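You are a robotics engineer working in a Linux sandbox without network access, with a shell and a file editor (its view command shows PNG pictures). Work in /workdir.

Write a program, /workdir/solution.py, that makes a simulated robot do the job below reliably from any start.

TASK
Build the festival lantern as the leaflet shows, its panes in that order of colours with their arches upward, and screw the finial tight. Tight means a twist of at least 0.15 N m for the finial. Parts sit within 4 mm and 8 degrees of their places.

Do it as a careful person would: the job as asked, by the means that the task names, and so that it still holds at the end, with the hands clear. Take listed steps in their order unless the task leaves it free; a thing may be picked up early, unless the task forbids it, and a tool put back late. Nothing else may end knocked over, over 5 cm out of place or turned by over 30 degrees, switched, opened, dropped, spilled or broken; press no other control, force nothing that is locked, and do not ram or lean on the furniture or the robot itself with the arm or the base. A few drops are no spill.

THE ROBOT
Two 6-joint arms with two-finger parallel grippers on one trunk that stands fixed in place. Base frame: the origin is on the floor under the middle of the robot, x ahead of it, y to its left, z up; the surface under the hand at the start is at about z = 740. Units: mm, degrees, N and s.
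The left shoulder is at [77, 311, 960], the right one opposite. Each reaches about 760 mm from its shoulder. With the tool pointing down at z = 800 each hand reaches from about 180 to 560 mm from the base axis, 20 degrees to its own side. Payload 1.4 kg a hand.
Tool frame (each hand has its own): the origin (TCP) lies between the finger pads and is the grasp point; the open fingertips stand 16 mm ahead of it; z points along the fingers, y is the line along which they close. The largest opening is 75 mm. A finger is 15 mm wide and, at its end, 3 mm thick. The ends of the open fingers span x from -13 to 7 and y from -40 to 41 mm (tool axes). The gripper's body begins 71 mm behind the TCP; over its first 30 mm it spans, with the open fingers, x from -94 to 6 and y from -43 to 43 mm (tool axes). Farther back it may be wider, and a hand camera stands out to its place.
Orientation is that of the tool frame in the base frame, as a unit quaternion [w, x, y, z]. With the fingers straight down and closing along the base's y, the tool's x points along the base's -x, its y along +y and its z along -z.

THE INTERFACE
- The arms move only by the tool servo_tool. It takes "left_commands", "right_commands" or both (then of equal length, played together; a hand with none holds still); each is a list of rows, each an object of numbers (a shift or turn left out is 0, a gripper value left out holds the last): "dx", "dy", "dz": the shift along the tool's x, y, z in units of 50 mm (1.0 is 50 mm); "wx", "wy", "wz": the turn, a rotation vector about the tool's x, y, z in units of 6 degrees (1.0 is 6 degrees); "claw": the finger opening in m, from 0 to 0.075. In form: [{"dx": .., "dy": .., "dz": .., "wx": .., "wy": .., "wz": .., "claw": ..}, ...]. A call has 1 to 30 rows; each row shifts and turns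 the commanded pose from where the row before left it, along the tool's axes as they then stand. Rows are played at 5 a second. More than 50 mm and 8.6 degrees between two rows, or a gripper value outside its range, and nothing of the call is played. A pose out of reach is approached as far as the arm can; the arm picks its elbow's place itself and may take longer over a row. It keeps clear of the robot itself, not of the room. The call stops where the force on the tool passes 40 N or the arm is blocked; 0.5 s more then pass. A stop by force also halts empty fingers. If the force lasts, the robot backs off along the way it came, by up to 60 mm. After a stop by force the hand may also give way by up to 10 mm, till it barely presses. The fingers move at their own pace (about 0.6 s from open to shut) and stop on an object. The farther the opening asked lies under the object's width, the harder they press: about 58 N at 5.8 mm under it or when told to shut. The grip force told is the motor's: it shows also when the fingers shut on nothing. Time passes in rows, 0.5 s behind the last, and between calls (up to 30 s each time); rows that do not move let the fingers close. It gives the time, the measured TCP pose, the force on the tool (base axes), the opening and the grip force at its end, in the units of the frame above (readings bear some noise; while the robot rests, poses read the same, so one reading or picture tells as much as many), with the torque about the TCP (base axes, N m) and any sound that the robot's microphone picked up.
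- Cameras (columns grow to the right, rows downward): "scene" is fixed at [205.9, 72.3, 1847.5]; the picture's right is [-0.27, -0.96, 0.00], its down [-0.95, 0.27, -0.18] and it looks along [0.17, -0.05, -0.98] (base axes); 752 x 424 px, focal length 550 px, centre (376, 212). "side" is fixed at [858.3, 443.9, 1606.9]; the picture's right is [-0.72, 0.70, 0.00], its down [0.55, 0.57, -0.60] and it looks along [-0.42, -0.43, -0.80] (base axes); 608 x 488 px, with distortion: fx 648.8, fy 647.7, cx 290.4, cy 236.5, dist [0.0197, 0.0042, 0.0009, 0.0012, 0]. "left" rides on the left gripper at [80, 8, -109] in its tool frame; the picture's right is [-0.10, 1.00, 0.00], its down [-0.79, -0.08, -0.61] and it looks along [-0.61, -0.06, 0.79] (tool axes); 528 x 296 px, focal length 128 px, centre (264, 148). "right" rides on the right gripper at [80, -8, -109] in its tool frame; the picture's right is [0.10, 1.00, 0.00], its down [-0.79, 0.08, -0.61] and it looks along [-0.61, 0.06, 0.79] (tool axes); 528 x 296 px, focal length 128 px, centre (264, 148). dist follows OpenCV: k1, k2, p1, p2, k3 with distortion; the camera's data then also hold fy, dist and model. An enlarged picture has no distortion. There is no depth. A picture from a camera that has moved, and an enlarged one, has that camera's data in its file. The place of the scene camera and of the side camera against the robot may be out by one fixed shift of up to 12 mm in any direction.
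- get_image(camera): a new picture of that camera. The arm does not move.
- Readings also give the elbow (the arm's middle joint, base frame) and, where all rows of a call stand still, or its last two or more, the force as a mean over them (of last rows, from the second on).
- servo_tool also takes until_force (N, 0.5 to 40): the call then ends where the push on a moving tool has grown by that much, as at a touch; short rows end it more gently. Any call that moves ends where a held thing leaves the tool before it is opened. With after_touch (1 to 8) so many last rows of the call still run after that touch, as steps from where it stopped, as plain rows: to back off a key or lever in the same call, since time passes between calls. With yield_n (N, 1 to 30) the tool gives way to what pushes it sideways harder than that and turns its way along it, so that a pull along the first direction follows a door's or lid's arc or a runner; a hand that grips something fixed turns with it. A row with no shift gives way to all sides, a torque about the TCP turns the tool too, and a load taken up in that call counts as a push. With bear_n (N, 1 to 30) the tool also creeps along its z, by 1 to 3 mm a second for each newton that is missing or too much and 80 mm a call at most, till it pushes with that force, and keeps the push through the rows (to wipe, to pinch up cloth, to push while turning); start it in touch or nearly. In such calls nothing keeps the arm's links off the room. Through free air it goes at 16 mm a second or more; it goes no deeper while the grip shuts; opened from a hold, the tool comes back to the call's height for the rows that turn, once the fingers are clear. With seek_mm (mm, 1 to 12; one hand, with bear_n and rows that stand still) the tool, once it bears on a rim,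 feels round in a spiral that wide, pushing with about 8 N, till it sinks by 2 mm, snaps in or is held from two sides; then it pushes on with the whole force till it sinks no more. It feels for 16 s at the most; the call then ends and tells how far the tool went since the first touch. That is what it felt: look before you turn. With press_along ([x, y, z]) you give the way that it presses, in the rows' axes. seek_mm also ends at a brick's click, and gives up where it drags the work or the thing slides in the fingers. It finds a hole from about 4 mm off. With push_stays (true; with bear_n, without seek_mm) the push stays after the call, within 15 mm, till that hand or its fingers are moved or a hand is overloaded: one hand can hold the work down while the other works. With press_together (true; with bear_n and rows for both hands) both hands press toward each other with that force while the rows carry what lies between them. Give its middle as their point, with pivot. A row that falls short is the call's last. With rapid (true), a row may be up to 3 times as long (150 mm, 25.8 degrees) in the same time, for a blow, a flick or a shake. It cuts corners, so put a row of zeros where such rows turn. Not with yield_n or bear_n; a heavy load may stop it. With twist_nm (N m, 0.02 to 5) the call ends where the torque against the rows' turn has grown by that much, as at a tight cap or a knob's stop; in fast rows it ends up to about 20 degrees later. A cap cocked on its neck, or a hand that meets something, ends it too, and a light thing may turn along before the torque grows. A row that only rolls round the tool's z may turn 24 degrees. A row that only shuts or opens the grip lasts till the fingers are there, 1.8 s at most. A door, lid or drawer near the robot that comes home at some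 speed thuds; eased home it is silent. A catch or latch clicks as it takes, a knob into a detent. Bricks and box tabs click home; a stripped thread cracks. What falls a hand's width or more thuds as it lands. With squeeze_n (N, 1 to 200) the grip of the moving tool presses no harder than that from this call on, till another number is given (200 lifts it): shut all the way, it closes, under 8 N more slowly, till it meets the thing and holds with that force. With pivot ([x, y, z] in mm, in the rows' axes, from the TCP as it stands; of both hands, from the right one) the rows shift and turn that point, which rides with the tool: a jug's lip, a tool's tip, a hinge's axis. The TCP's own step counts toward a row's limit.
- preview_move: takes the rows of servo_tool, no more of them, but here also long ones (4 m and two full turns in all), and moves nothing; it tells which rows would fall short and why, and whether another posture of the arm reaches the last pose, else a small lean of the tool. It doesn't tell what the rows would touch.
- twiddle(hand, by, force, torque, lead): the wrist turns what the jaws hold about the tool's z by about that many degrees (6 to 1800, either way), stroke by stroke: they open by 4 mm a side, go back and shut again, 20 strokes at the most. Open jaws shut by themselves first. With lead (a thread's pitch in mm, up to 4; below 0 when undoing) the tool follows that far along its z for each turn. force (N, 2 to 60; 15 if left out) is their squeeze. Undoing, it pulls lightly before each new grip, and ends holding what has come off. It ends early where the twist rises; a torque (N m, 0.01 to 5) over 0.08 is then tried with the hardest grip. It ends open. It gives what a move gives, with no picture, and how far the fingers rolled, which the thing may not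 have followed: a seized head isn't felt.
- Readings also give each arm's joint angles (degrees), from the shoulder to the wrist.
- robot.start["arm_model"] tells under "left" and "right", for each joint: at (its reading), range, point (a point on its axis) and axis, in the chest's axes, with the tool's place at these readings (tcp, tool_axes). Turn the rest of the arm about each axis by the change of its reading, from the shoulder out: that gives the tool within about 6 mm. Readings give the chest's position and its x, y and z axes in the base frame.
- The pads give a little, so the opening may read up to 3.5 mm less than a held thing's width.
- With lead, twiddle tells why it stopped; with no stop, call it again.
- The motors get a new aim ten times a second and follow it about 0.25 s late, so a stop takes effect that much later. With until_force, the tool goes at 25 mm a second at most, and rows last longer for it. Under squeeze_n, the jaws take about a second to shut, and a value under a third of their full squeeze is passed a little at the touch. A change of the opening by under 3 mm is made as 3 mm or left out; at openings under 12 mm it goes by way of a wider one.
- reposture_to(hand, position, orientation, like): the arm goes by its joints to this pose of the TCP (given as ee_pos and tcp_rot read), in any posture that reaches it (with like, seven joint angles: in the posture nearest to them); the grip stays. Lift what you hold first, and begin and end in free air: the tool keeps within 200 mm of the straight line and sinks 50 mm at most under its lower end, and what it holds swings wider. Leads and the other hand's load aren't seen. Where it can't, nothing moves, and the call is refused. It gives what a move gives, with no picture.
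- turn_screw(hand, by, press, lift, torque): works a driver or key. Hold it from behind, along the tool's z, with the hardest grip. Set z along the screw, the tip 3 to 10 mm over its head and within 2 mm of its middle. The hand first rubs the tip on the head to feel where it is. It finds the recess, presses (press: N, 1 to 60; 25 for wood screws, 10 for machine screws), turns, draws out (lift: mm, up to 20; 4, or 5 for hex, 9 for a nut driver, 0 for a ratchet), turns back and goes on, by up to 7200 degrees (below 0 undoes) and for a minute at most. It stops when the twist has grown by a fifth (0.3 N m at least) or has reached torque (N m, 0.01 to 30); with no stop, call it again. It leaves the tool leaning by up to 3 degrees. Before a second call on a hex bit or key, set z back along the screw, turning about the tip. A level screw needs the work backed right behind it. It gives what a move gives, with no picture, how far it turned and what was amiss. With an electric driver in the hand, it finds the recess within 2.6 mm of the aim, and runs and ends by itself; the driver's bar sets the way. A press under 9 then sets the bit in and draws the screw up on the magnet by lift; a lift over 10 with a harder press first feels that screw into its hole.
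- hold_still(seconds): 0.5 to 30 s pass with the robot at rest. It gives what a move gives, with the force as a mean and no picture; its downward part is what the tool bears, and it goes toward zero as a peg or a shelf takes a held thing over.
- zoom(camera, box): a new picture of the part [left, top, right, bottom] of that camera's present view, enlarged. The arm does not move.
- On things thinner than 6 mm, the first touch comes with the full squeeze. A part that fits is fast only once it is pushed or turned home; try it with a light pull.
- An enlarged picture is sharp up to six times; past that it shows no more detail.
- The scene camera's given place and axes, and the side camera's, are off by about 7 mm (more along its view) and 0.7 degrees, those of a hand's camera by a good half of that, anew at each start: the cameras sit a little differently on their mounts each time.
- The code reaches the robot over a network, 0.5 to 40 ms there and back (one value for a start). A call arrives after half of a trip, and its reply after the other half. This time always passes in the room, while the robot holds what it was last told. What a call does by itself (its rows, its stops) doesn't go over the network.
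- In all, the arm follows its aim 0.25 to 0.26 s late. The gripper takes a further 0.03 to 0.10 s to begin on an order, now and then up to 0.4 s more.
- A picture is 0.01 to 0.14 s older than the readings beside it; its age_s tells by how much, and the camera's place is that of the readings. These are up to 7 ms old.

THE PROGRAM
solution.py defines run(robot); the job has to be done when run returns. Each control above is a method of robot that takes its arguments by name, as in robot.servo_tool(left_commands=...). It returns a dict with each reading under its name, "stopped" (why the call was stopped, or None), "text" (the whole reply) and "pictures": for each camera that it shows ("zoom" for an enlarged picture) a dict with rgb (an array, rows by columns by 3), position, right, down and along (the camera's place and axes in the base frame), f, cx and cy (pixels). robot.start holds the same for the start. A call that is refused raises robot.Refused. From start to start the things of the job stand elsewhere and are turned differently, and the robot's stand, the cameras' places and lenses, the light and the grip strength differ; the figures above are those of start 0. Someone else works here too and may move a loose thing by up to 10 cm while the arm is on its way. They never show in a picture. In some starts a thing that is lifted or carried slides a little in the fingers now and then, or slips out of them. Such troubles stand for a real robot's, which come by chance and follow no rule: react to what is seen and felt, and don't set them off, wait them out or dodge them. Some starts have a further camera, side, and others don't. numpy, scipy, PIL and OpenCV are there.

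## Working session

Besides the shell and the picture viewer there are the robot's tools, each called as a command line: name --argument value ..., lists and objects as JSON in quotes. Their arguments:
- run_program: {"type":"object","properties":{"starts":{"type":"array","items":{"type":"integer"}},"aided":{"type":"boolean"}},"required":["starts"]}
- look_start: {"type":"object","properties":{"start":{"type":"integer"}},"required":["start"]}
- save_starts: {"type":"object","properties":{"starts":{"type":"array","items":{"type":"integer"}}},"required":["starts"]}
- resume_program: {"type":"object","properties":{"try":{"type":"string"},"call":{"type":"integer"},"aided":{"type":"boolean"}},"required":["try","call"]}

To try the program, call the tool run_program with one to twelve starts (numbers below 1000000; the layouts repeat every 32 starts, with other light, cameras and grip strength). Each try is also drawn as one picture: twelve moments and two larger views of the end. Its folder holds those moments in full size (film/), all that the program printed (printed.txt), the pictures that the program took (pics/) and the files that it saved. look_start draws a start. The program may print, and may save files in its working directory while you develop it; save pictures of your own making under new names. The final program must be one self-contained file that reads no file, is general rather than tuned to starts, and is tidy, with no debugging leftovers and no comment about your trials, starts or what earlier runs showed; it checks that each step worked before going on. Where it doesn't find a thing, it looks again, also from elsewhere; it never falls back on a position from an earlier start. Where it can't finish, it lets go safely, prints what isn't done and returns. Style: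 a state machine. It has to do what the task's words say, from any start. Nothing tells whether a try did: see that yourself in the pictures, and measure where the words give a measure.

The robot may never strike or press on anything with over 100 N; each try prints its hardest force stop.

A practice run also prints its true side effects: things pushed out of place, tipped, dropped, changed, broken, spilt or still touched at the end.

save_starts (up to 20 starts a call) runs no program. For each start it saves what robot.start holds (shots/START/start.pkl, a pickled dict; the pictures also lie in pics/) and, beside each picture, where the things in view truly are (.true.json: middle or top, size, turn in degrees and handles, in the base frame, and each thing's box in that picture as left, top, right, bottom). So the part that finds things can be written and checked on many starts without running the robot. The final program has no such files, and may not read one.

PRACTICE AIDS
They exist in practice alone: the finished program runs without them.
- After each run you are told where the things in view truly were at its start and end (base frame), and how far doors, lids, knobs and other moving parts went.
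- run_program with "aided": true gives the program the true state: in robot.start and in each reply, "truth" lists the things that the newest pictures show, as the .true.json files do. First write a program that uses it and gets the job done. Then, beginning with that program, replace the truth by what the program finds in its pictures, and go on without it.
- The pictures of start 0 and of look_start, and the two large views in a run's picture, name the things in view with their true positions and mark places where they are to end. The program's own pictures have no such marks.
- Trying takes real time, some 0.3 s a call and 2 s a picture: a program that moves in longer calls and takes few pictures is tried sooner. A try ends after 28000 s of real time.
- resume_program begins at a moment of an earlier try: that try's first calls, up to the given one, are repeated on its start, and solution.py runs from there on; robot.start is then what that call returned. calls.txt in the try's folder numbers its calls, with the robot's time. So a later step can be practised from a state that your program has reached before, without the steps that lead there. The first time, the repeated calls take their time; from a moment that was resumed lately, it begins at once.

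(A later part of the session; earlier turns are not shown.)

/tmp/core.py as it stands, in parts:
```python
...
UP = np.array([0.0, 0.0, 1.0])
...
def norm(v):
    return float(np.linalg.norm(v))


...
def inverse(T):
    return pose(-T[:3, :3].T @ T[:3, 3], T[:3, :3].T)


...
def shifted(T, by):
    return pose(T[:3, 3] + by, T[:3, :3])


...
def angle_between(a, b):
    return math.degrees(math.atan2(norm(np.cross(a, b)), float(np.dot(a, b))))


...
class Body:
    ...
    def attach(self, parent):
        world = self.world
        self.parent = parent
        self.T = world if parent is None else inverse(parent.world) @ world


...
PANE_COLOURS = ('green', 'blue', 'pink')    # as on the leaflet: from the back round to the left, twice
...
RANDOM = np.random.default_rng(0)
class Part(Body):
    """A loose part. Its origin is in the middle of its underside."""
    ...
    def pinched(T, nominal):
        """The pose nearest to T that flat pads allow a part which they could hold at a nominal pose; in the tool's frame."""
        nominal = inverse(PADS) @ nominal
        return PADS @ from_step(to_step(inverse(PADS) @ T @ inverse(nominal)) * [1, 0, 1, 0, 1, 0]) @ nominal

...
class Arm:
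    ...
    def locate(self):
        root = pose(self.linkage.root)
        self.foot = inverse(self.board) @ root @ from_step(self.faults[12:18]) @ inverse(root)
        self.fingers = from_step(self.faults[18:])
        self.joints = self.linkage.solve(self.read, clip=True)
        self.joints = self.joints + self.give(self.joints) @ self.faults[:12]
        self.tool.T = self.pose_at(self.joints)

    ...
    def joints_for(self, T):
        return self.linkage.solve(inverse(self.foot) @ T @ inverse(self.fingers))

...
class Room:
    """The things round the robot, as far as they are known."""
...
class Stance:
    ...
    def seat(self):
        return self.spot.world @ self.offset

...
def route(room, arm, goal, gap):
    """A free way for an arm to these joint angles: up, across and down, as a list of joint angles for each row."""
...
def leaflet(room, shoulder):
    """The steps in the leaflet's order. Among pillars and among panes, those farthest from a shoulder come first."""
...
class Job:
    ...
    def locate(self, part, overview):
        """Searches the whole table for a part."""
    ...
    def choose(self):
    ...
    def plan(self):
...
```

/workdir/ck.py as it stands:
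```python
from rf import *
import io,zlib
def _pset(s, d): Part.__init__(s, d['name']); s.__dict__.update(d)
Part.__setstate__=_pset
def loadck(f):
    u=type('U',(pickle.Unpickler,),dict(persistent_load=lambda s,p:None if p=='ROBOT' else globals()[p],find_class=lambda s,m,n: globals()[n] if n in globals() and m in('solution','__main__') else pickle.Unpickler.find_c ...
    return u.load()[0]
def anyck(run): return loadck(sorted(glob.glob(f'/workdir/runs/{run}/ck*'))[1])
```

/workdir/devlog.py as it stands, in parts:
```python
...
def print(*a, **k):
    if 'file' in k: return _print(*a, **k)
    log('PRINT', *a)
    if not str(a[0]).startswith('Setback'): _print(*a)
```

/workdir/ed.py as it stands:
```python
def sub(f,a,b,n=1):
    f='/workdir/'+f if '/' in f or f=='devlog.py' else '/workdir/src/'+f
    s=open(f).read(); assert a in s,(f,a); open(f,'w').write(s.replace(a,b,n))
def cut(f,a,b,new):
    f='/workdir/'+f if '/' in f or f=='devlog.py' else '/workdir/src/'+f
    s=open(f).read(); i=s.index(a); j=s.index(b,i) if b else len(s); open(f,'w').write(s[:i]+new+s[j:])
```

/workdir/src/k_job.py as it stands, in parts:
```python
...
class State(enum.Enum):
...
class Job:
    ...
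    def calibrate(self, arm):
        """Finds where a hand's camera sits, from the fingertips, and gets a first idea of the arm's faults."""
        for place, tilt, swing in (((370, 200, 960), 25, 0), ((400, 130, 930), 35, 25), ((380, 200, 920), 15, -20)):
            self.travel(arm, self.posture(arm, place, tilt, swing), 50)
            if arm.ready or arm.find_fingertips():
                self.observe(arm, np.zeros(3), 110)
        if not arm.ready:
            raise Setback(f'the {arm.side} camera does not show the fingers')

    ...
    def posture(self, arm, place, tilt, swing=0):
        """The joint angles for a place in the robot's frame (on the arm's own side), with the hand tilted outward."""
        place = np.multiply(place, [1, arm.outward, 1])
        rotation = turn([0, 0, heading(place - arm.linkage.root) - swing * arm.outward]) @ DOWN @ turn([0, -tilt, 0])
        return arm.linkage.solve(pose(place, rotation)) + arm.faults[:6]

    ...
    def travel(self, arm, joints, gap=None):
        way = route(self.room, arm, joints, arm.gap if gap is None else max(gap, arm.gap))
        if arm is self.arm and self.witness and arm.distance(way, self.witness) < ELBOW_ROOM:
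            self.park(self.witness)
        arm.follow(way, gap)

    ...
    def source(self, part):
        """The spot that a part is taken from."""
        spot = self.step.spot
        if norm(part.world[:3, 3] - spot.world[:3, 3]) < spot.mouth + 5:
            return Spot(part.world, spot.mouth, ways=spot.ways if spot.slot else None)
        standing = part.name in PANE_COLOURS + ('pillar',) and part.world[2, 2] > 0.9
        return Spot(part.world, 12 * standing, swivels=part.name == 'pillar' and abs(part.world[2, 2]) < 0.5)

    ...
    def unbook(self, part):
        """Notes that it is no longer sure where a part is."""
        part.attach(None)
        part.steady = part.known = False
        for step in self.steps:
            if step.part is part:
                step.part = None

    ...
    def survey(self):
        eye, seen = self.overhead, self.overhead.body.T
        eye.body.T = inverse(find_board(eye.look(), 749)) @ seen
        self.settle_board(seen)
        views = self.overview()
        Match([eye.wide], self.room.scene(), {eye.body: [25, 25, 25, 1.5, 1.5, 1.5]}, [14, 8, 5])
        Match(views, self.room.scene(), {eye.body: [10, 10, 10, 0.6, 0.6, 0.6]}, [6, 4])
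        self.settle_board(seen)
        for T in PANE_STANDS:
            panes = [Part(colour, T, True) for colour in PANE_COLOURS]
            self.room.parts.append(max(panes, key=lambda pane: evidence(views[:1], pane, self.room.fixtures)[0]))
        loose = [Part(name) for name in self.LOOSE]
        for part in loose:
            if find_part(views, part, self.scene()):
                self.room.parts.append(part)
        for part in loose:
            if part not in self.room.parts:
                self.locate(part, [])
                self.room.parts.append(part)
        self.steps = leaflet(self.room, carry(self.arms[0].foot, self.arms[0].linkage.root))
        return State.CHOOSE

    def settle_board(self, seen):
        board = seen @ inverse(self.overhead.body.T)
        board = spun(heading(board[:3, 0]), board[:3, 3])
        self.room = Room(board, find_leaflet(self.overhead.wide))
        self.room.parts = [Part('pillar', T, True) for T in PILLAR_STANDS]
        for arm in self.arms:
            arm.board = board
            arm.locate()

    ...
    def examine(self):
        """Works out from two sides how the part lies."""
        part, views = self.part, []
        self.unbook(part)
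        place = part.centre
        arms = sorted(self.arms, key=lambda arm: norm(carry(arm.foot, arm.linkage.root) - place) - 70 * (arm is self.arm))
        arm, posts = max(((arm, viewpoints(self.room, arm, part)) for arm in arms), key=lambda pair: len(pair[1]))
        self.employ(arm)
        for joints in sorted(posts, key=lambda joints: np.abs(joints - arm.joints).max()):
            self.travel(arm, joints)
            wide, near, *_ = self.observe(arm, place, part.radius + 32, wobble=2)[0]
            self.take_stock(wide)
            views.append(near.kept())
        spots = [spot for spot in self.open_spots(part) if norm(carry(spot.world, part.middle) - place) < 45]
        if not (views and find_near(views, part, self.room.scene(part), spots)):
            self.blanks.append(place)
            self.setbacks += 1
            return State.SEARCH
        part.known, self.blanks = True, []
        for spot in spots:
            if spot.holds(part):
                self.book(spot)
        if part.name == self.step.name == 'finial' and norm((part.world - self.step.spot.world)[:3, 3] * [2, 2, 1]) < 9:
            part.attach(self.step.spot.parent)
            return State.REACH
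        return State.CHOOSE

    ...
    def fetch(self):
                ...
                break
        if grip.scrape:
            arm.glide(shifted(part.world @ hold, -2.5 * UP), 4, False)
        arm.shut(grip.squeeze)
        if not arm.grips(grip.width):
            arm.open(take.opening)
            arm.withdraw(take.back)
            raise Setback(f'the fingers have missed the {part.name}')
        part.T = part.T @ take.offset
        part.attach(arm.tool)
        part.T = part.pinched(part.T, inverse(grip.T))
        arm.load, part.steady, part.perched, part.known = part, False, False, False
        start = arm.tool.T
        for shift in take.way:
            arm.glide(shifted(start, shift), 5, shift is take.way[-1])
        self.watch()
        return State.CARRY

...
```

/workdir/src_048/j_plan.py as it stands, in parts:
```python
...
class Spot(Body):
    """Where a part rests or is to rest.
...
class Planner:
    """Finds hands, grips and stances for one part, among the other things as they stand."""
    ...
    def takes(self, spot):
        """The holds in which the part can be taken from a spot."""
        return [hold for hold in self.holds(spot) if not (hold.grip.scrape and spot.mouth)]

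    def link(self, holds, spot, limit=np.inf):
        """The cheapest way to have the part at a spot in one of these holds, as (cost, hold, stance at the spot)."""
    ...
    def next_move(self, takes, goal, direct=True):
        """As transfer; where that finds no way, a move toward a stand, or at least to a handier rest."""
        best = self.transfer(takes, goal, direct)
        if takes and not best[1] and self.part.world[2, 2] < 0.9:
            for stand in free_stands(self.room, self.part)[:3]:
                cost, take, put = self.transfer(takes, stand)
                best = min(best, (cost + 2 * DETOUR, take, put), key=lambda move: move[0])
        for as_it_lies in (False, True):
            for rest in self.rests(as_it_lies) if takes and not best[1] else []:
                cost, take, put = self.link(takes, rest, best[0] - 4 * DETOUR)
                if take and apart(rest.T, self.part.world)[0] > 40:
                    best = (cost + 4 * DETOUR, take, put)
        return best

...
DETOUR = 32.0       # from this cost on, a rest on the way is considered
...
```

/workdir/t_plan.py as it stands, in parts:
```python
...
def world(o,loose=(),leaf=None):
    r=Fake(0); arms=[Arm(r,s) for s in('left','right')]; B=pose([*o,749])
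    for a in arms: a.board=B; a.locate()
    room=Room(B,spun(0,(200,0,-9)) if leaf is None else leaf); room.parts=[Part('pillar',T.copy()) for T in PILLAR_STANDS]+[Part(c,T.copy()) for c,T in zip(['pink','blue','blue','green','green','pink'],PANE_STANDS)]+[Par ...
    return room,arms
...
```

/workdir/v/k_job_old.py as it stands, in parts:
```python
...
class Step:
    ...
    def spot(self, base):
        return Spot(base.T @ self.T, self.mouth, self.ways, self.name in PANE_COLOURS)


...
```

```bash
cd /workdir && cat src/g_find.py
```

```text
# ---------------------------------------------------------------------------- finding things

UPRIGHT, UPSIDE_DOWN, LYING = np.eye(3), turn([180, 0, 0]), turn([0, 90, 0])
RESTS = {   # the ways each part can lie on even ground
    'holder': [UPRIGHT, UPSIDE_DOWN, LYING], 'candle': [UPRIGHT, LYING], 'pillar': [LYING, UPRIGHT],
    'ring': [UPRIGHT, UPSIDE_DOWN], 'dome': [UPRIGHT, turn([0, 140, 0])], 'bead': [UPRIGHT, LYING, UPSIDE_DOWN],
    'finial': [UPRIGHT, LYING, turn([0, 121, 0])], **{colour: [LYING] for colour in PANE_COLOURS},
}
DIRECTIONS = np.array([polar(math.sqrt(1 - z * z), 137.508 * k, z) for k, z in enumerate(np.linspace(-0.993, 0.993, 140))])
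RANDOM = np.random.default_rng(0)


class Part(Body):
    """A loose part. Its origin is in the middle of its underside."""

    def __init__(self, name, T=None, steady=False):
        super().__init__(name, SOLIDS[name], T)
        self.steady = steady    # in a stand or in the lantern, so that it can serve as a landmark
        self.known = steady     # seen from near by since it last came to rest
        self.perched = False    # not lying as it would on even ground
        self.middle = self.solids[0].middle
        self.skin = np.concatenate([solid.skin(3.0) for solid in self.solids])
        self.radius = np.linalg.norm(self.skin - self.middle, axis=1).max()
        self.corners = self.skin[np.unique((self.skin @ DIRECTIONS.T).argmax(0))]
        self.half_width = self.skin[:, 1].max()
        self.blur = 0.35 / self.half_width
        self.flip = pose(2 * self.middle, UPSIDE_DOWN)  # changes its two ends over

    @property
    def centre(self):
        return carry(self.world, self.middle)

    @property
    def berth(self):
        """What a hand keeps clear of: its skin, but more round a pillar in the lantern, which jumps out at a touch."""
        return self.skin + 1.5 * unit(self.skin * [1, 1, 0]) * (self.name == 'pillar' and self.parent is not None)

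    def doubt(self, shift, tilt, spin=None, about=None):
        """A covariance of its pose, for shifts along the world's axes and turns about its middle or another point."""
        frame = pose(self.middle if about is None else about, self.world[:3, :3].T)
        return scatter(frame, np.r_[np.broadcast_to(shift, 3), tilt, tilt, tilt if spin is None else spin])

    def doubt_in_hand(self, slide):
        """A covariance of its pose between two finger pads, where it can slide up or down and pivot."""
        play = 0.2 * slide
        return self.doubt((0, 0, slide), 0) + scatter(inverse(self.T) @ PADS, [play, 0.2, play, 0.3, 1.6 * slide, 0.3])

    def height_over_ground(self, T):
        points = carry(T, self.skin)
        return float((points[:, 2] - ground(points)).min())

    def slide_from(self, T):
        """How far its ends lie from where they would at another pose."""
        ends = [np.zeros(3), 2 * self.middle]
        return float(np.linalg.norm(carry(self.T, ends) - carry(T, ends), axis=1).max())

    def alike(self, A, B):
        """Whether it lies about the same way at two poses."""
        across = abs(A[:3, 0] @ B[:3, 0]) if self.name in PANE_COLOURS else 1.0
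        return norm(carry(A - B, self.middle)) < 7 and min(A[:3, 2] @ B[:3, 2], across) > 0.94

    @staticmethod
    def pinched(T, nominal):
        """The pose nearest to T that flat pads allow a part which they could hold at a nominal pose; in the tool's frame."""
        nominal = inverse(PADS) @ nominal
        return PADS @ from_step(to_step(inverse(PADS) @ T @ inverse(nominal)) * [1, 0, 1, 0, 1, 0]) @ nominal

    def level(self, within):
        """Sets it exactly as it would rest if it lies nearly so on even ground, and tells whether it does."""
        axis, points = self.T[:3, 2], carry(self.T, self.skin)
        if np.ptp(ground(points[points[:, 2] < points[:, 2].min() + 0.4 * self.radius])) > 0:
            return False
        for rest in sorted(RESTS[self.name], key=lambda rest: abs(math.acos(rest[2, 2]) - math.acos(np.clip(axis[2], -1, 1)))):
            goal = np.r_[unit(axis[:2]) * norm(rest[:2, 2]), rest[2, 2]]
            rotation = swing_onto(axis, goal) @ self.T[:3, :3]
            if self.name in PANE_COLOURS:
                rotation = swing_onto(rotation[:, 1], rotation[:, 1] * [1, 1, 0]) @ rotation
            if norm(turn_vector(rotation @ self.T[:3, :3].T)) < within:
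                self.T = pose(self.centre - rotation @ self.middle, rotation)
                return True
        return False

    def guises(self):
        """Its pose, and for the bead and the ring also the one with its two ends changed over; the more upright first."""
        poses = [self.T] + [self.T @ self.flip] * (self.name in ('bead', 'ring'))
        return [T for T in poses if T[2, 2] > max(each[2, 2] for each in poses) - 1]

    def land(self, eye):
        """Shifts it along the line of sight till it rests on the ground, for pictures tell little of distance."""
        sight = unit(self.centre - eye)
        self.T = shifted(self.T, sight * np.clip(self.height_over_ground(self.T) / max(-sight[2], 0.5), -8, 8))

    def resting(self, place, rotation):
        """Its pose on the ground with its middle over this place, leaning on the mat's edge where it would."""
        beyond = np.r_[MAT_LOW - place[:2], place[:2] - MAT_HIGH]
        axis = [(0, -1, 0), (1, 0, 0), (0, 1, 0), (-1, 0, 0)][beyond.argmax()]
        poses = []
        for lean in (0, 5, 9, 14, 19, 25) if -3 < beyond.max() < self.radius else (0,):
            leaning = turn(np.multiply(axis, lean)) @ rotation
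            T = pose(np.r_[place[:2], 0] - leaning @ self.middle, leaning)
            poses.append(shifted(T, -self.height_over_ground(T) * UP))
        return min(poses, key=lambda T: carry(T, self.middle)[2])


def ground(points):
    """The height of the table, the mat or the lantern's base under each point."""
    flat = np.asarray(points)[..., :2]
    on_base = (np.abs(flat @ np.array([polar(1, angle)[:2] for angle in (0, 60, 120)]).T) < 76).all(-1)
    return np.where(on_base, FLOOR_Z, np.where(((flat > MAT_LOW) & (flat < MAT_HIGH)).all(-1), 0.0, TABLE_Z))


def find_board(view, height):
    """The board's pose in the frame of the view's camera, from the outline of its blue mat at about this height."""
    cell = 6.0
    x, y = np.mgrid[0:1000:cell, -900:900:cell]
    pixels = view.project(np.stack([x, y, np.full_like(x, height)], -1))
    blue = np.tanh(likelihood(view.colour(pixels), MATERIAL['mat']) - 1.0) * view.inside(pixels)
    best = (-np.inf, None)
    for yaw in range(-30, 31, 2):
        around = np.mgrid[-50:51, -90:91].transpose(1, 2, 0) * cell @ turn([0, 0, yaw])[:2, :2]
        beyond = np.maximum(MAT_LOW - around, around - MAT_HIGH).max(-1)
        shape = np.where(beyond < 0, 1.0, -1.0) * (np.abs(beyond) < 40)
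        score = cv2.filter2D(blue.astype(np.float32), -1, shape.astype(np.float32), borderType=cv2.BORDER_CONSTANT)
        i = np.unravel_index(score.argmax(), score.shape)
        best = max(best, (score[i], spun(yaw, (x[i], y[i], height))), key=lambda pair: pair[0])
    return best[1]


def find_leaflet(view):
    """The leaflet's pose, from its pale lower outline against the table."""
    outline = np.concatenate([np.linspace(a, b, 30) for a, b in (LEAFLET[:2], LEAFLET[[1, 2]], LEAFLET[[0, 3]])])
    outline = outline[outline[:, 2] < 200]
    inward = 7 * np.where(outline[:, 2:] == 0, unit(LEAFLET[3] - LEAFLET[0]), -np.sign(outline * [0, 1, 0]))
    places = np.mgrid[130:280:5, -150:151:6, TABLE_Z:TABLE_Z + 1].reshape(3, -1).T
    best = (-np.inf, None)
    for yaw in range(-22, 23, 2):
        pixels = [view.project(places[:, None] + carry(spun(yaw), outline + side * inward)) for side in (1, -1)]
        inner, outer = (np.tanh((view.colour(each) @ [-1, 1, 0] + 0.44) / 0.08) for each in pixels)
        score = ((inner - outer) * view.inside(pixels[0]) * view.inside(pixels[1])).sum(1)
        best = max(best, (score.max(), spun(yaw, places[score.argmax()])), key=lambda pair: pair[0])
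    return best[1]


def window(view, centre, radius, cells):
    """A square grid of pixels over what lies within a radius of a point, and the size in mm of one of its cells there."""
    far = max(carry(inverse(view.camera.world), centre)[2], radius)
    middle = view.project(centre)
    half = radius * view.f / far * math.hypot(1, norm(middle - view.centre) / view.f)
    steps = np.linspace(-half, half, cells)
    return middle + np.stack(np.meshgrid(steps, steps), -1), 2 * half / (cells - 1) * far / view.f


def evidence(views, part, others, cells=72):
    """How much of a part's area in the views (in mm²) looks like it rather than like what lies behind; and that area."""
    good = area = 0.0
    for view in views:
        pixels, cell = window(view, part.centre, 1.12 * part.radius, cells)
        pixels = pixels[view.inside(pixels)]
        depth, material, _ = view.cast([part], pixels)
        pixels, material, depth = (each[np.isfinite(depth)] for each in (pixels, material, depth))
        behind_depth, behind, _ = view.cast(others, pixels)
        shows = (depth < behind_depth) & (KIN[material] != KIN[behind])
        if shows.any():
            good += float(testimony(view.colour(pixels[shows][None])[0], material[shows], behind[shows]).sum()) * cell ** 2
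            area += int(shows.sum()) * cell ** 2
    return good, area


def borne_out(part, match, views, others):
    """Whether the views show a part where a match has put it: by its edges, or by fewer of them and its colours."""
    if match.shows(part):
        return True
    good, area = evidence(views, part, others)
    return match.support(part)[1] > 0.2 and good > 0.6 * max(area, 50.0)


def belied(part, view, others):
    """Whether a view shows the background where it ought to show a part."""
    sight = part.centre - view.camera.world[:3, 3]
    if part.name in PANE_COLOURS and abs(unit(sight) @ part.world[:3, 0]) < 0.4:    # glare takes its colour away
        return False
    good, area = evidence([view], part, others, 40)
    return area > max(700.0, 120 * (norm(sight) / view.f) ** 2) and good < (0 if part.name == 'pillar' else -0.3) * area


def blame(view, scene, marks, suspects):
    """Moves that one of some bodies, each with how far it may be off, by which the marks fit a view best; or none."""
    def fit():
        slack = {body: np.multiply(doubt, 0.04) for body, doubt in suspects.items()}
        return Match([view], scene, slack, [4], marks).support()[0], [body.T for body in suspects]

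    def restore(poses):
        for body, T in zip(suspects, poses):
            body.T = T

    start = [body.T for body in suspects]
    outcomes = [(1.1 * fit()[0] + 5, start)]
    for body, doubt in suspects.items():
        restore(start)
        Match([view], scene, {body: doubt}, [24, 16, 10, 6, 4], marks)
        outcomes.append(fit())
    restore(max(outcomes, key=lambda outcome: outcome[0])[1])


def likely_places(view, part, others):
    """Places on the table where a view has the part's colours and the other models do not explain them."""
    cell = 3.0
    x, y = np.mgrid[-240:340:cell, -700:480:cell]
    points = np.stack([x, y, ground(np.stack([x, y], -1)) + 8.0], -1)
    pixels = view.project(points)
    shows = view.inside(pixels)
    if not shows.any():
        return []
    behind, colour = view.cast(others, pixels[shows])[1], view.colour(pixels)[shows]
    materials = {int(material) for solid in part.solids for material in solid.material} - {MATERIAL['finger'], MATERIAL['bore']}
    gain = np.zeros(x.shape, np.float32)
    gain[shows] = np.max([testimony(colour, material, behind) for material in materials], 0) * (behind != MATERIAL['other'])
    spot, around = (cv2.GaussianBlur(np.maximum(gain, 0), (0, 0), size * part.radius / cell) for size in (0.45, 1.3))
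    gain = spot - around
    places = []
    while len(places) < 4 and gain.max() > 0.03:
        i = np.unravel_index(gain.argmax(), gain.shape)
        places.append((float(gain[i]), view, points[i]))
        gain[np.hypot(x - x[i], y - y[i]) < 1.3 * part.radius] = 0
    return places


@functools.cache
def aspects(name):
    """For each of the DIRECTIONS: points that show on a part from there, their materials, and the area that they cover."""
    part, found = Part(name), []
    square = 2 * (np.outer(np.arange(2500) + 0.5, [0.7548777, 0.5698403]) % 1) - 1
    for direction in DIRECTIONS:
        eye = part.middle + 600 * direction
        rays = unit(part.middle + part.radius * square @ swing_onto(UP, direction)[:, :2].T - eye)
        depth, material, _ = cast([part], eye, rays)
        hits = np.flatnonzero(np.isfinite(depth))
        i = np.resize(hits, 96)
        found.append((eye + depth[i, None] * rays[i], material[i], 4 * part.radius ** 2 * len(hits) / len(rays)))
    return [np.array(each) for each in zip(*found)]


class Clues:
    """How far the colours round a place in a view speak for each material of a part, rather than for the other things."""

    CELLS = 120

    def __init__(self, view, part, others, place, reach):
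        self.view, self.part, self.eye = view, part, view.camera.world[:3, 3]
        self.far = norm(place - self.eye)
        pixels, _ = window(view, place, reach, self.CELLS)
        self.corner, self.cell = pixels[0, 0], pixels[0, 1, 0] - pixels[0, 0, 0]
        self.depth, behind = (each.reshape(self.CELLS, -1) for each in view.cast(others, pixels.reshape(-1, 2))[:2])
        colour, shows = view.colour(pixels), view.inside(pixels)
        shows[[0, -1]] = shows[:, [0, -1]] = False
        self.votes = np.zeros((len(MATERIAL), self.CELLS, self.CELLS))
        for material in np.unique(aspects(part.name)[1]):
            self.votes[material] = cv2.GaussianBlur(testimony(colour, material, behind), (0, 0), 0.6) * shows

    def score(self, poses):
        """For each of many poses, the area (in mm²) that speaks for it less the area that speaks against it."""
        points, materials, areas = aspects(self.part.name)
        eyes = np.einsum('nji,nj->ni', poses[:, :3, :3], self.eye - poses[:, :3, 3]) - self.part.middle
        k = (eyes @ DIRECTIONS.T).argmax(1)
        points = carry_each(poses, points[k])
        column, row = np.clip(np.rint((self.view.project(points) - self.corner) / self.cell), 0, self.CELLS - 1).astype(int).T
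        shows = np.linalg.norm(points - self.eye, axis=2) < self.depth[row.T, column.T] + 2
        return (self.votes[materials[k], row.T, column.T] * shows).mean(1) * areas[k] * self.far ** 2 / (eyes ** 2).sum(1)


def varied(poses, doubt, count):
    """So many poses at random round each of these, with this covariance."""
    steps = RANDOM.multivariate_normal(np.zeros(6), doubt, len(poses) * count)
    return np.repeat(poses, count, 0) @ poses_of(steps[:, :3], turns_of(steps[:, 3:]))


def heights(part, poses):
    """How high a part is over the ground at each of many poses."""
    corners = carry_each(poses, part.corners)
    return (corners[..., 2] - ground(corners)).min(1)


def climb(clues, part, poses, doubt, flips=False):
    """Varies the most promising of many poses till they suit the clues. Gives the best few that differ, with their scores."""
    def scores(poses):
        height = heights(part, poses) * (part.parent is None)
        afloat = np.maximum(height, 0) * (len(clues) > 1)
        poses[:, 2, 3] += afloat - height
        return sum(each.score(poses) for each in clues) / len(clues) * (1 - np.minimum(afloat, 12) / 120)

    score = scores(poses)
    for k, share in enumerate(np.geomspace(1, 0.1, 14)):
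        best = np.argsort(-score)[:64]
        poses = poses[best]
        if flips and k == 6:
            poses[40:] = poses[:24] @ part.flip
        tries = varied(poses, share ** 2 * doubt, 12)
        tries[::12] = poses
        score = scores(tries).reshape(-1, 12)
        poses, score = tries[12 * np.arange(len(poses)) + score.argmax(1)], score.max(1)
    found = []
    for i in np.argsort(-score)[:40]:
        if score[i] > 0.7 * score.max() > 0 and not any(part.alike(poses[i], T) for _, T in found):
            found.append((float(score[i]), poses[i]))
    return found[:5]


def likely_poses(views, part, others, place, spread, guesses=()):
    """The poses, with their scores, in which a part may rest within spread of a place; then the best for each rest."""
    def strewn(rotations):
        poses = poses_of(place + RANDOM.normal(0, spread / 2, (len(rotations), 3)) - rotations @ part.middle, rotations)
        poses[:, 2, 3] -= heights(part, poses)
        return poses

    clues = [Clues(view, part, others, place, part.radius + 1.3 * spread) for view in views]
    rests, shift = RESTS[part.name], 1.5 + part.radius / 18
    level = [strewn(turns_of(RANDOM.uniform(0, 360, (700, 1)) * UP) @ rest) for rest in rests]
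    doubt = scatter(pose(part.middle), [shift] * 3 + [10] * 3)
    poses = level + [strewn(Rotation.from_quat(RANDOM.normal(size=(1500, 4))).as_matrix())]
    poses += [guesses, varied(np.array(guesses), doubt, 200)] if len(guesses) else []
    found = climb(clues, part, np.concatenate(poses), doubt, True)
    for rest, poses in zip(rests, level) if len(views) > 1 else ():
        best = climb(clues, part, poses, scatter(pose(part.middle, rest.T), [shift, shift, 0.01, 0.01, 0.01, 10]))[:1]
        found += [each for each in best if not any(part.alike(each[1], T) for _, T in found)]
    return found


def settle(views, part, others, loose=()):
    """Matches a resting part to views, freely and then as on even ground. Keeps the better; gives how well it is borne out."""
    def match(shift, tilt, searches):
        if len(views) == 1:
            part.land(views[0].camera.world[:3, 3])
        free = {part: part.doubt(shift, tilt, 8), **{view.camera: [0.5, 0.5, 0.5, 0.1, 0.1, 0.1] for view in loose}}
        return Match(views, others + [part], free, searches, [part] + others[:4] * bool(loose), 3.0)

    def score(match):
        (good, area), edges = evidence(views, part, others, 110), match.support(part, 2.0)[1]
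        share = 0.2 if edges > 0.52 and len(views) > 1 else 0.35    # deep shade leaves edges, but little colour
        least = max(share * area, min(0.25 * part.radius, 0.6 * part.half_width) * part.radius)
        unusual = part.T[2, 2] < {'holder': 0.8, 'pillar': -0.8}.get(part.name, -2)
        return good * math.sqrt(edges) * (good > least and edges > 0.35) * (0.8 if unusual else 1.0)

    match((3, 3, 2), 6, [10, 7])
    best = (score(match((2, 2, 1.5), 5, [5, 4])), part.T, True)
    if part.level(45 if len(views) == 1 else 8) and (len(views) == 1 or abs(part.height_over_ground(part.T)) < 4):
        match((2, 2, 0.5), 0.2, [7, 5])
        best = max(best, (1.12 * score(match((1, 1, 0.3), 0.2, [4])), part.T, False), key=lambda each: each[0])
    return best


def keep_best(part, candidates, others, spots=()):
    """Gives a part the best of some poses, each with the views that suggest it. Tells whether any is borne out.

    A pose in which it sits at one of the spots is the more likely for that.
    """
    best = (0.0, part.T, part.perched)
    for views, part.T in candidates:
        score, part.T, perched = settle(views, part, others, views[1:])
        score *= 1.25 if any(spot.holds(part) for spot in spots) else 1.0
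        best = max(best, (score, part.T, perched), key=lambda each: each[0])
    _, part.T, part.perched = best
    part.T = part.guises()[0]
    return best[0] > 0


def find_near(views, part, others, spots=()):
    """Works out how a part rests near where it is thought to be, from views of that place. Tells whether it is there."""
    guesses = [part.T] + [spot.nearest(part) for spot in spots]
    poses = likely_poses(views, part, others, part.centre, 22, guesses)
    return keep_best(part, [(views, T) for T in guesses + [T for _, T in poses]], others, spots)


def find_part(views, part, others, ruled_out=()):
    """Searches views of the table for a part, except at some places. Sets its pose and tells whether it was found."""
    places, poses = list(ruled_out), []
    for _, _, place in sorted((each for view in views for each in likely_places(view, part, others)), key=lambda each: -each[0]):
        if len(places) < 6 + len(ruled_out) and all(norm((place - other)[:2]) > 0.6 * part.radius for other in places):
            places.append(place)
            view = min(views, key=lambda view: np.abs(view.project(place) / view.size - 0.5).max())
            poses += [(score, [view], T) for score, T in likely_poses([view], part, others, place, 0.3 * part.radius + 4)[:3]]
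    return keep_best(part, [each[1:] for each in sorted(poses, key=lambda each: -each[0])[:8]], others)


def find_in_hand(views, part, others, before):
    """Works out how a part has slid in the fingers since it had a pose there. Tells whether the views bear that out."""
    hand, guesses = part.parent.world, [part.T]
    poses = varied(np.array([hand @ before]), part.doubt_in_hand(9), 1500)
    clues = [Clues(view, part, others, part.centre, part.radius + 25) for view in views]
    guesses += [part.pinched(inverse(hand) @ T, before) for _, T in climb(clues, part, poses, part.doubt_in_hand(3))]
    guesses += [part.T @ part.flip] * (part.name == 'pillar')
    best = (0.0, guesses[0])
    for T in guesses:
        part.T = T
        count, edges = Match(views, others + [part], {part: part.doubt_in_hand(3)}, [11, 7, 4], [part]).support(within=2.0)
        good, area = evidence(views, part, others)
        if good > 0.35 * area and edges > 0.4 and count > 10:
            best = max(best, (good * edges * (1.15 if T is guesses[0] else 1), part.T), key=lambda pair: pair[0])
    part.T = best[1]
    return best[0] > 0
```

```bash
cd /workdir && cat t_plan.py; cat > /tmp/e.py <<'EOF'
import sys; sys.path.insert(0,'/workdir')
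from ed import *
sub('k_job.py','''        spot = self.step.spot
        if norm(part.world[:3, 3] - spot.world[:3, 3]) < spot.mouth + 5:
            return Spot(part.world, spot.mouth, ways=spot.ways if spot.slot else None)
''','''        for spot in (step.spot for step in self.steps if step.name == part.name):
            if norm(part.world[:3, 3] - spot.world[:3, 3]) < spot.mouth + 5:
                return Spot(part.world, spot.mouth, ways=spot.ways if spot.slot else None)
''')
sub('k_job.py','''                return State.CHOOSE
        if not best[1]:
            self.part = parts[0]
''','''                return State.CHOOSE
            for twin in self.steps:     # a slot that both hands reach can pass its pane on and be filled again
                if twin.name == self.step.name in PANE_COLOURS and twin.part and not twin.delays:
                    planner = Planner(self.room, self.arms, twin.part)
                    move = planner.link(planner.takes(self.source(twin.part)), goal, best[0] - DETOUR)
                    if move[1]:
                        best, self.part, guise = move, twin.part, twin.part.T
        if not best[1]:
            self.part = parts[0]
''')
sub('k_job.py','''        part.T = part.T @ take.offset
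        part.attach(arm.tool)
        part.T = part.pinched(part.T, inverse(grip.T))
        arm.load, part.steady, part.perched, part.known = part, False, False, False
''','''        self.unbook(part)
        part.T = part.T @ take.offset
        part.attach(arm.tool)
        part.T = part.pinched(part.T, inverse(grip.T))
        arm.load, part.perched = part, False
''')
sub('j_plan.py','''        for as_it_lies in (False, True):
            for rest''','''        for as_it_lies in () if self.part.steady else (False, True):
            for rest''')
EOF
python3 /tmp/e.py
```

```text
from dev import *
class Fake:
    def __init__(s,n): s.start=pickle.load(open(f'/workdir/shots/{n}/start.pkl','rb'))
def world(o,loose=(),leaf=None):
    r=Fake(0); arms=[Arm(r,s) for s in('left','right')]; B=pose([*o,749])
    for a in arms: a.board=B; a.locate()
    room=Room(B,spun(0,(200,0,-9)) if leaf is None else leaf); room.parts=[Part('pillar',T.copy()) for T in PILLAR_STANDS]+[Part(c,T.copy()) for c,T in zip(['pink','blue','blue','green','green','pink'],PANE_STANDS)]+[Part(n,T) for n,T in loose]
    return room,arms
def desc(s,pl):
    T=s.tool; q=s.arm.joints_for(T); q2=q; c=pl.room.clearance(s.arm,q2,[Bulk.of_hand(round(s.opening)),Bulk.of_hand(round(s.grip.width))],pl.obstacles)
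    return f'{s.arm.side[0]} t{angle_between(T[:3,2],-UP):.0f} c{s.cost:.1f} m{s.arm.margin(q2):.0f} clr{c[0]:.1f},{c[1]:.1f}'
FIRST=int(os.environ.get("FIRST",8)); LAST=int(os.environ.get("LAST",99))
def one(a):
    o,loose,leaf=a; room,arms=world(o,loose,leaf); out=[f'== {o}']; done=[]
    for k,step in enumerate(leaflet(room,carry(arms[0].foot,arms[0].linkage.root))):
        t=time.time(); name,goal=step.name,step.spot
        ps=sorted([p for p in room.parts if p.name==name and p not in done],key=lambda p:p.T[0,3]+.1*p.T[1,3])[:2]; p=ps[0]
        for leg in range(3 if LAST>=k>=FIRST else 0):
            opts=[]
            for p in ps:
                pl=Planner(room,arms,p); opts.append((*pl.next_move(pl.takes(Spot(p.T,12 if name in PANE_COLOURS+('pillar',) else 0)),goal),p,pl))
            cost,take,put,p,pl=min(opts,key=lambda x:x[0]); ps=[p]
            if not take: out.append(f'{name} {goal.world[:2,3]} NONE {p.T[:3,3]} {p.T[:3,2]}'); break
            arm=take.arm; rr=''
            try:
                arm.joints=arm.joints_for(shifted(take.tool,take.way[-1])); arm.load=p; p.parent=arm.tool; p.T=inverse(take.grip.T)
                rr=len(route(room,arm,arm.joints_for(shifted(put.tool,put.way[-1])),take.grip.width))
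            except Setback as e: rr='NO ROUTE'
            arm.load=None; p.parent=None; p.T=put.seat; arm.joints=arm.joints_for(shifted(put.tool,put.way[-1])); w=arms[arm is arms[0]]; j=lookout(room,w,arm); rr=f'{rr} look '+('NONE' if j is None else str(carry(w.pose_at(j),w.eye.body.T[:3,3])[:2].round()))
            out.append(f'{name} {put.seat[:2,3].round()} {cost:.1f} w{take.grip.width} g{carry(take.grip.T,PADS[:3,3]).round()} | {desc(take,pl)} | {desc(put,pl)} rows {rr} {time.time()-t:.0f}s'+('' if put.spot is goal else ' REST'))
            if put.spot is goal: break
        p.T=goal.world; p.attach(goal.parent); done.append(p)
    return '\n'.join(out)
if __name__=='__main__':
    from multiprocessing import Pool
    S=pickle.load(open('s006.pkl','rb'))
    print('\n'.join(Pool(2).map(one,[(ORIGIN[n%32],S[n][2],S[n][3]) for n in map(int,sys.argv[1:])])))
```

```bash
cd /workdir && ls runs/048_start111/ck* | head -3; cat > t_dry.py <<'EOF'
"""dry run of choose/plan with teleporting parts"""
import sys; sys.path.insert(0,'/workdir')
from ck import *
np.set_printoptions(precision=0,suppress=True,linewidth=200)
def sd(s):
    T=s.tool; return f'{s.arm.side[0]} {s.seat[:3,3].round()} t{angle_between(T[:3,2],-UP):.0f} w{s.grip.width} c{s.cost:.0f}'
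def dry(a):
    o,run,o0,perm=a
    j=loadck(sorted(glob.glob(f'/workdir/runs/{run}/ck*choose*'))[0]); d=np.array([o[0]-o0[0],o[1]-o0[1],0.])
    for arm in j.arms: arm.board=shifted(arm.board,d); arm.locate()
    j.room.walls=Room(j.arms[0].board,j.room.leaflet.T).walls; j.room.mishaps=[]
    panes=[p for p in j.room.parts if p.name in PANE_COLOURS]
    if perm:
        for p,k in zip(panes,perm): j.room.parts[j.room.parts.index(p)]=Part(PANE_COLOURS[k],p.T,True)
    for p in j.room.parts: p.known=True
    out=[f'=== {o} {run} {perm}']; state=State.CHOOSE
    for _ in range(90):
        if state is State.CHOOSE: state=j.choose()
        elif state is State.PLAN:
            t=time.time(); state=j.plan()
            if state is State.CHOOSE: out.append(f'  delay {j.step.name} {j.step.spot.T[:2,3]}')
        elif state is State.FETCH:
            p=j.part; j.unbook(p); put=j.put; arm=put.arm; rr=''
            try:
                arm.joints=arm.joints_for(shifted(j.take.tool,j.take.way[-1])); arm.load=p; p.parent=arm.tool; p.T=inverse(j.take.grip.T)
                rr=len(route(j.room,arm,arm.joints_for(shifted(put.tool,put.way[-1])),j.take.grip.width))
            except Setback as e: rr='NO ROUTE'
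            arm.load=None; p.parent=None; p.T=put.seat; p.known=True; p.steady=put.spot.mouth>0 or put.spot is j.step.spot; p.attach(put.spot.parent); arm.locate()
            for s in j.steps:
                if s.spot is put.spot: s.part=p
            if put.spot is not j.step.spot or rr=='NO ROUTE' or put.cost+j.take.cost>45 or j.step.delays:
                out.append(f'{p.name}: {sd(j.take)} -> {sd(put)} rows {rr} {time.time()-t:.0f}s'+('' if put.spot is j.step.spot else ' REST'))
            state=State.CHOOSE
        else: break
    out.append(f'END {state} missing {[s.name for s in j.steps if not s.part]}')
    return '\n'.join(out)
if __name__=='__main__':
    from multiprocessing import Pool
    jobs=eval(sys.argv[1])
    for r in Pool(2).imap(dry,jobs): print(r,flush=True)
EOF
export OMP_NUM_THREADS=1 OPENBLAS_NUM_THREADS=1; time python3 t_dry.py "[((565,-30),'048_start111',(565,-30),None),((565,-80),'048_start111',(565,-30),None)]" 2>&1 | cut -c1-200
```

```text
runs/048_start111/ck0054_choose.pkl
runs/048_start111/ck0054_examine.pkl
runs/048_start111/ck0060_choose.pkl
=== (565, -30) 048_start111 None
  delay pink [ 29. -50.]
  delay green [57.  0.]
pink: r [-28.  50.  16.] t35 w4 c6 -> r [ 29. -49.  16.] t35 w4 c6 rows 27 1s
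pink: l [ 50. 352.   0.] t45 w47 c2 -> l [-100.  272.    0.] t45 w47 c1 rows 9 1s REST
green: r [-57.   0.  16.] t35 w4 c7 -> r [58.  0. 16.] t39 w4 c27 rows 31 1s
green: l [ 50. 272.   0.] t45 w47 c2 -> l [-100.  272.    0.] t45 w47 c1 rows 9 1s REST
END State.FINISH missing []
=== (565, -80) 048_start111 None
  delay pink [ 29. -50.]
  delay green [57.  0.]
  delay pink [-29.  50.]
END State.NUDGE missing ['pink', 'green', 'pink', 'ring', 'dome', 'bead', 'finial']
real	0m37.795s
user	1m10.625s
sys	0m0.039s
```

```bash
cd /workdir && cat > /tmp/e.py <<'EOF'
import sys; sys.path.insert(0,'/workdir')
from ed import *
sub('k_job.py','''            self.travel(arm, self.posture(arm, place, tilt, swing), 50)
''','''            elsewhere = RANDOM.uniform(-12, 12, 3) * min(self.setbacks, 4)
            self.travel(arm, self.posture(arm, place + elsewhere, tilt, swing), 50)
''')
EOF
python3 /tmp/e.py; ./build.sh; rm -rf src_049; cp -r src src_049
```

```text
2857 solution.py
```

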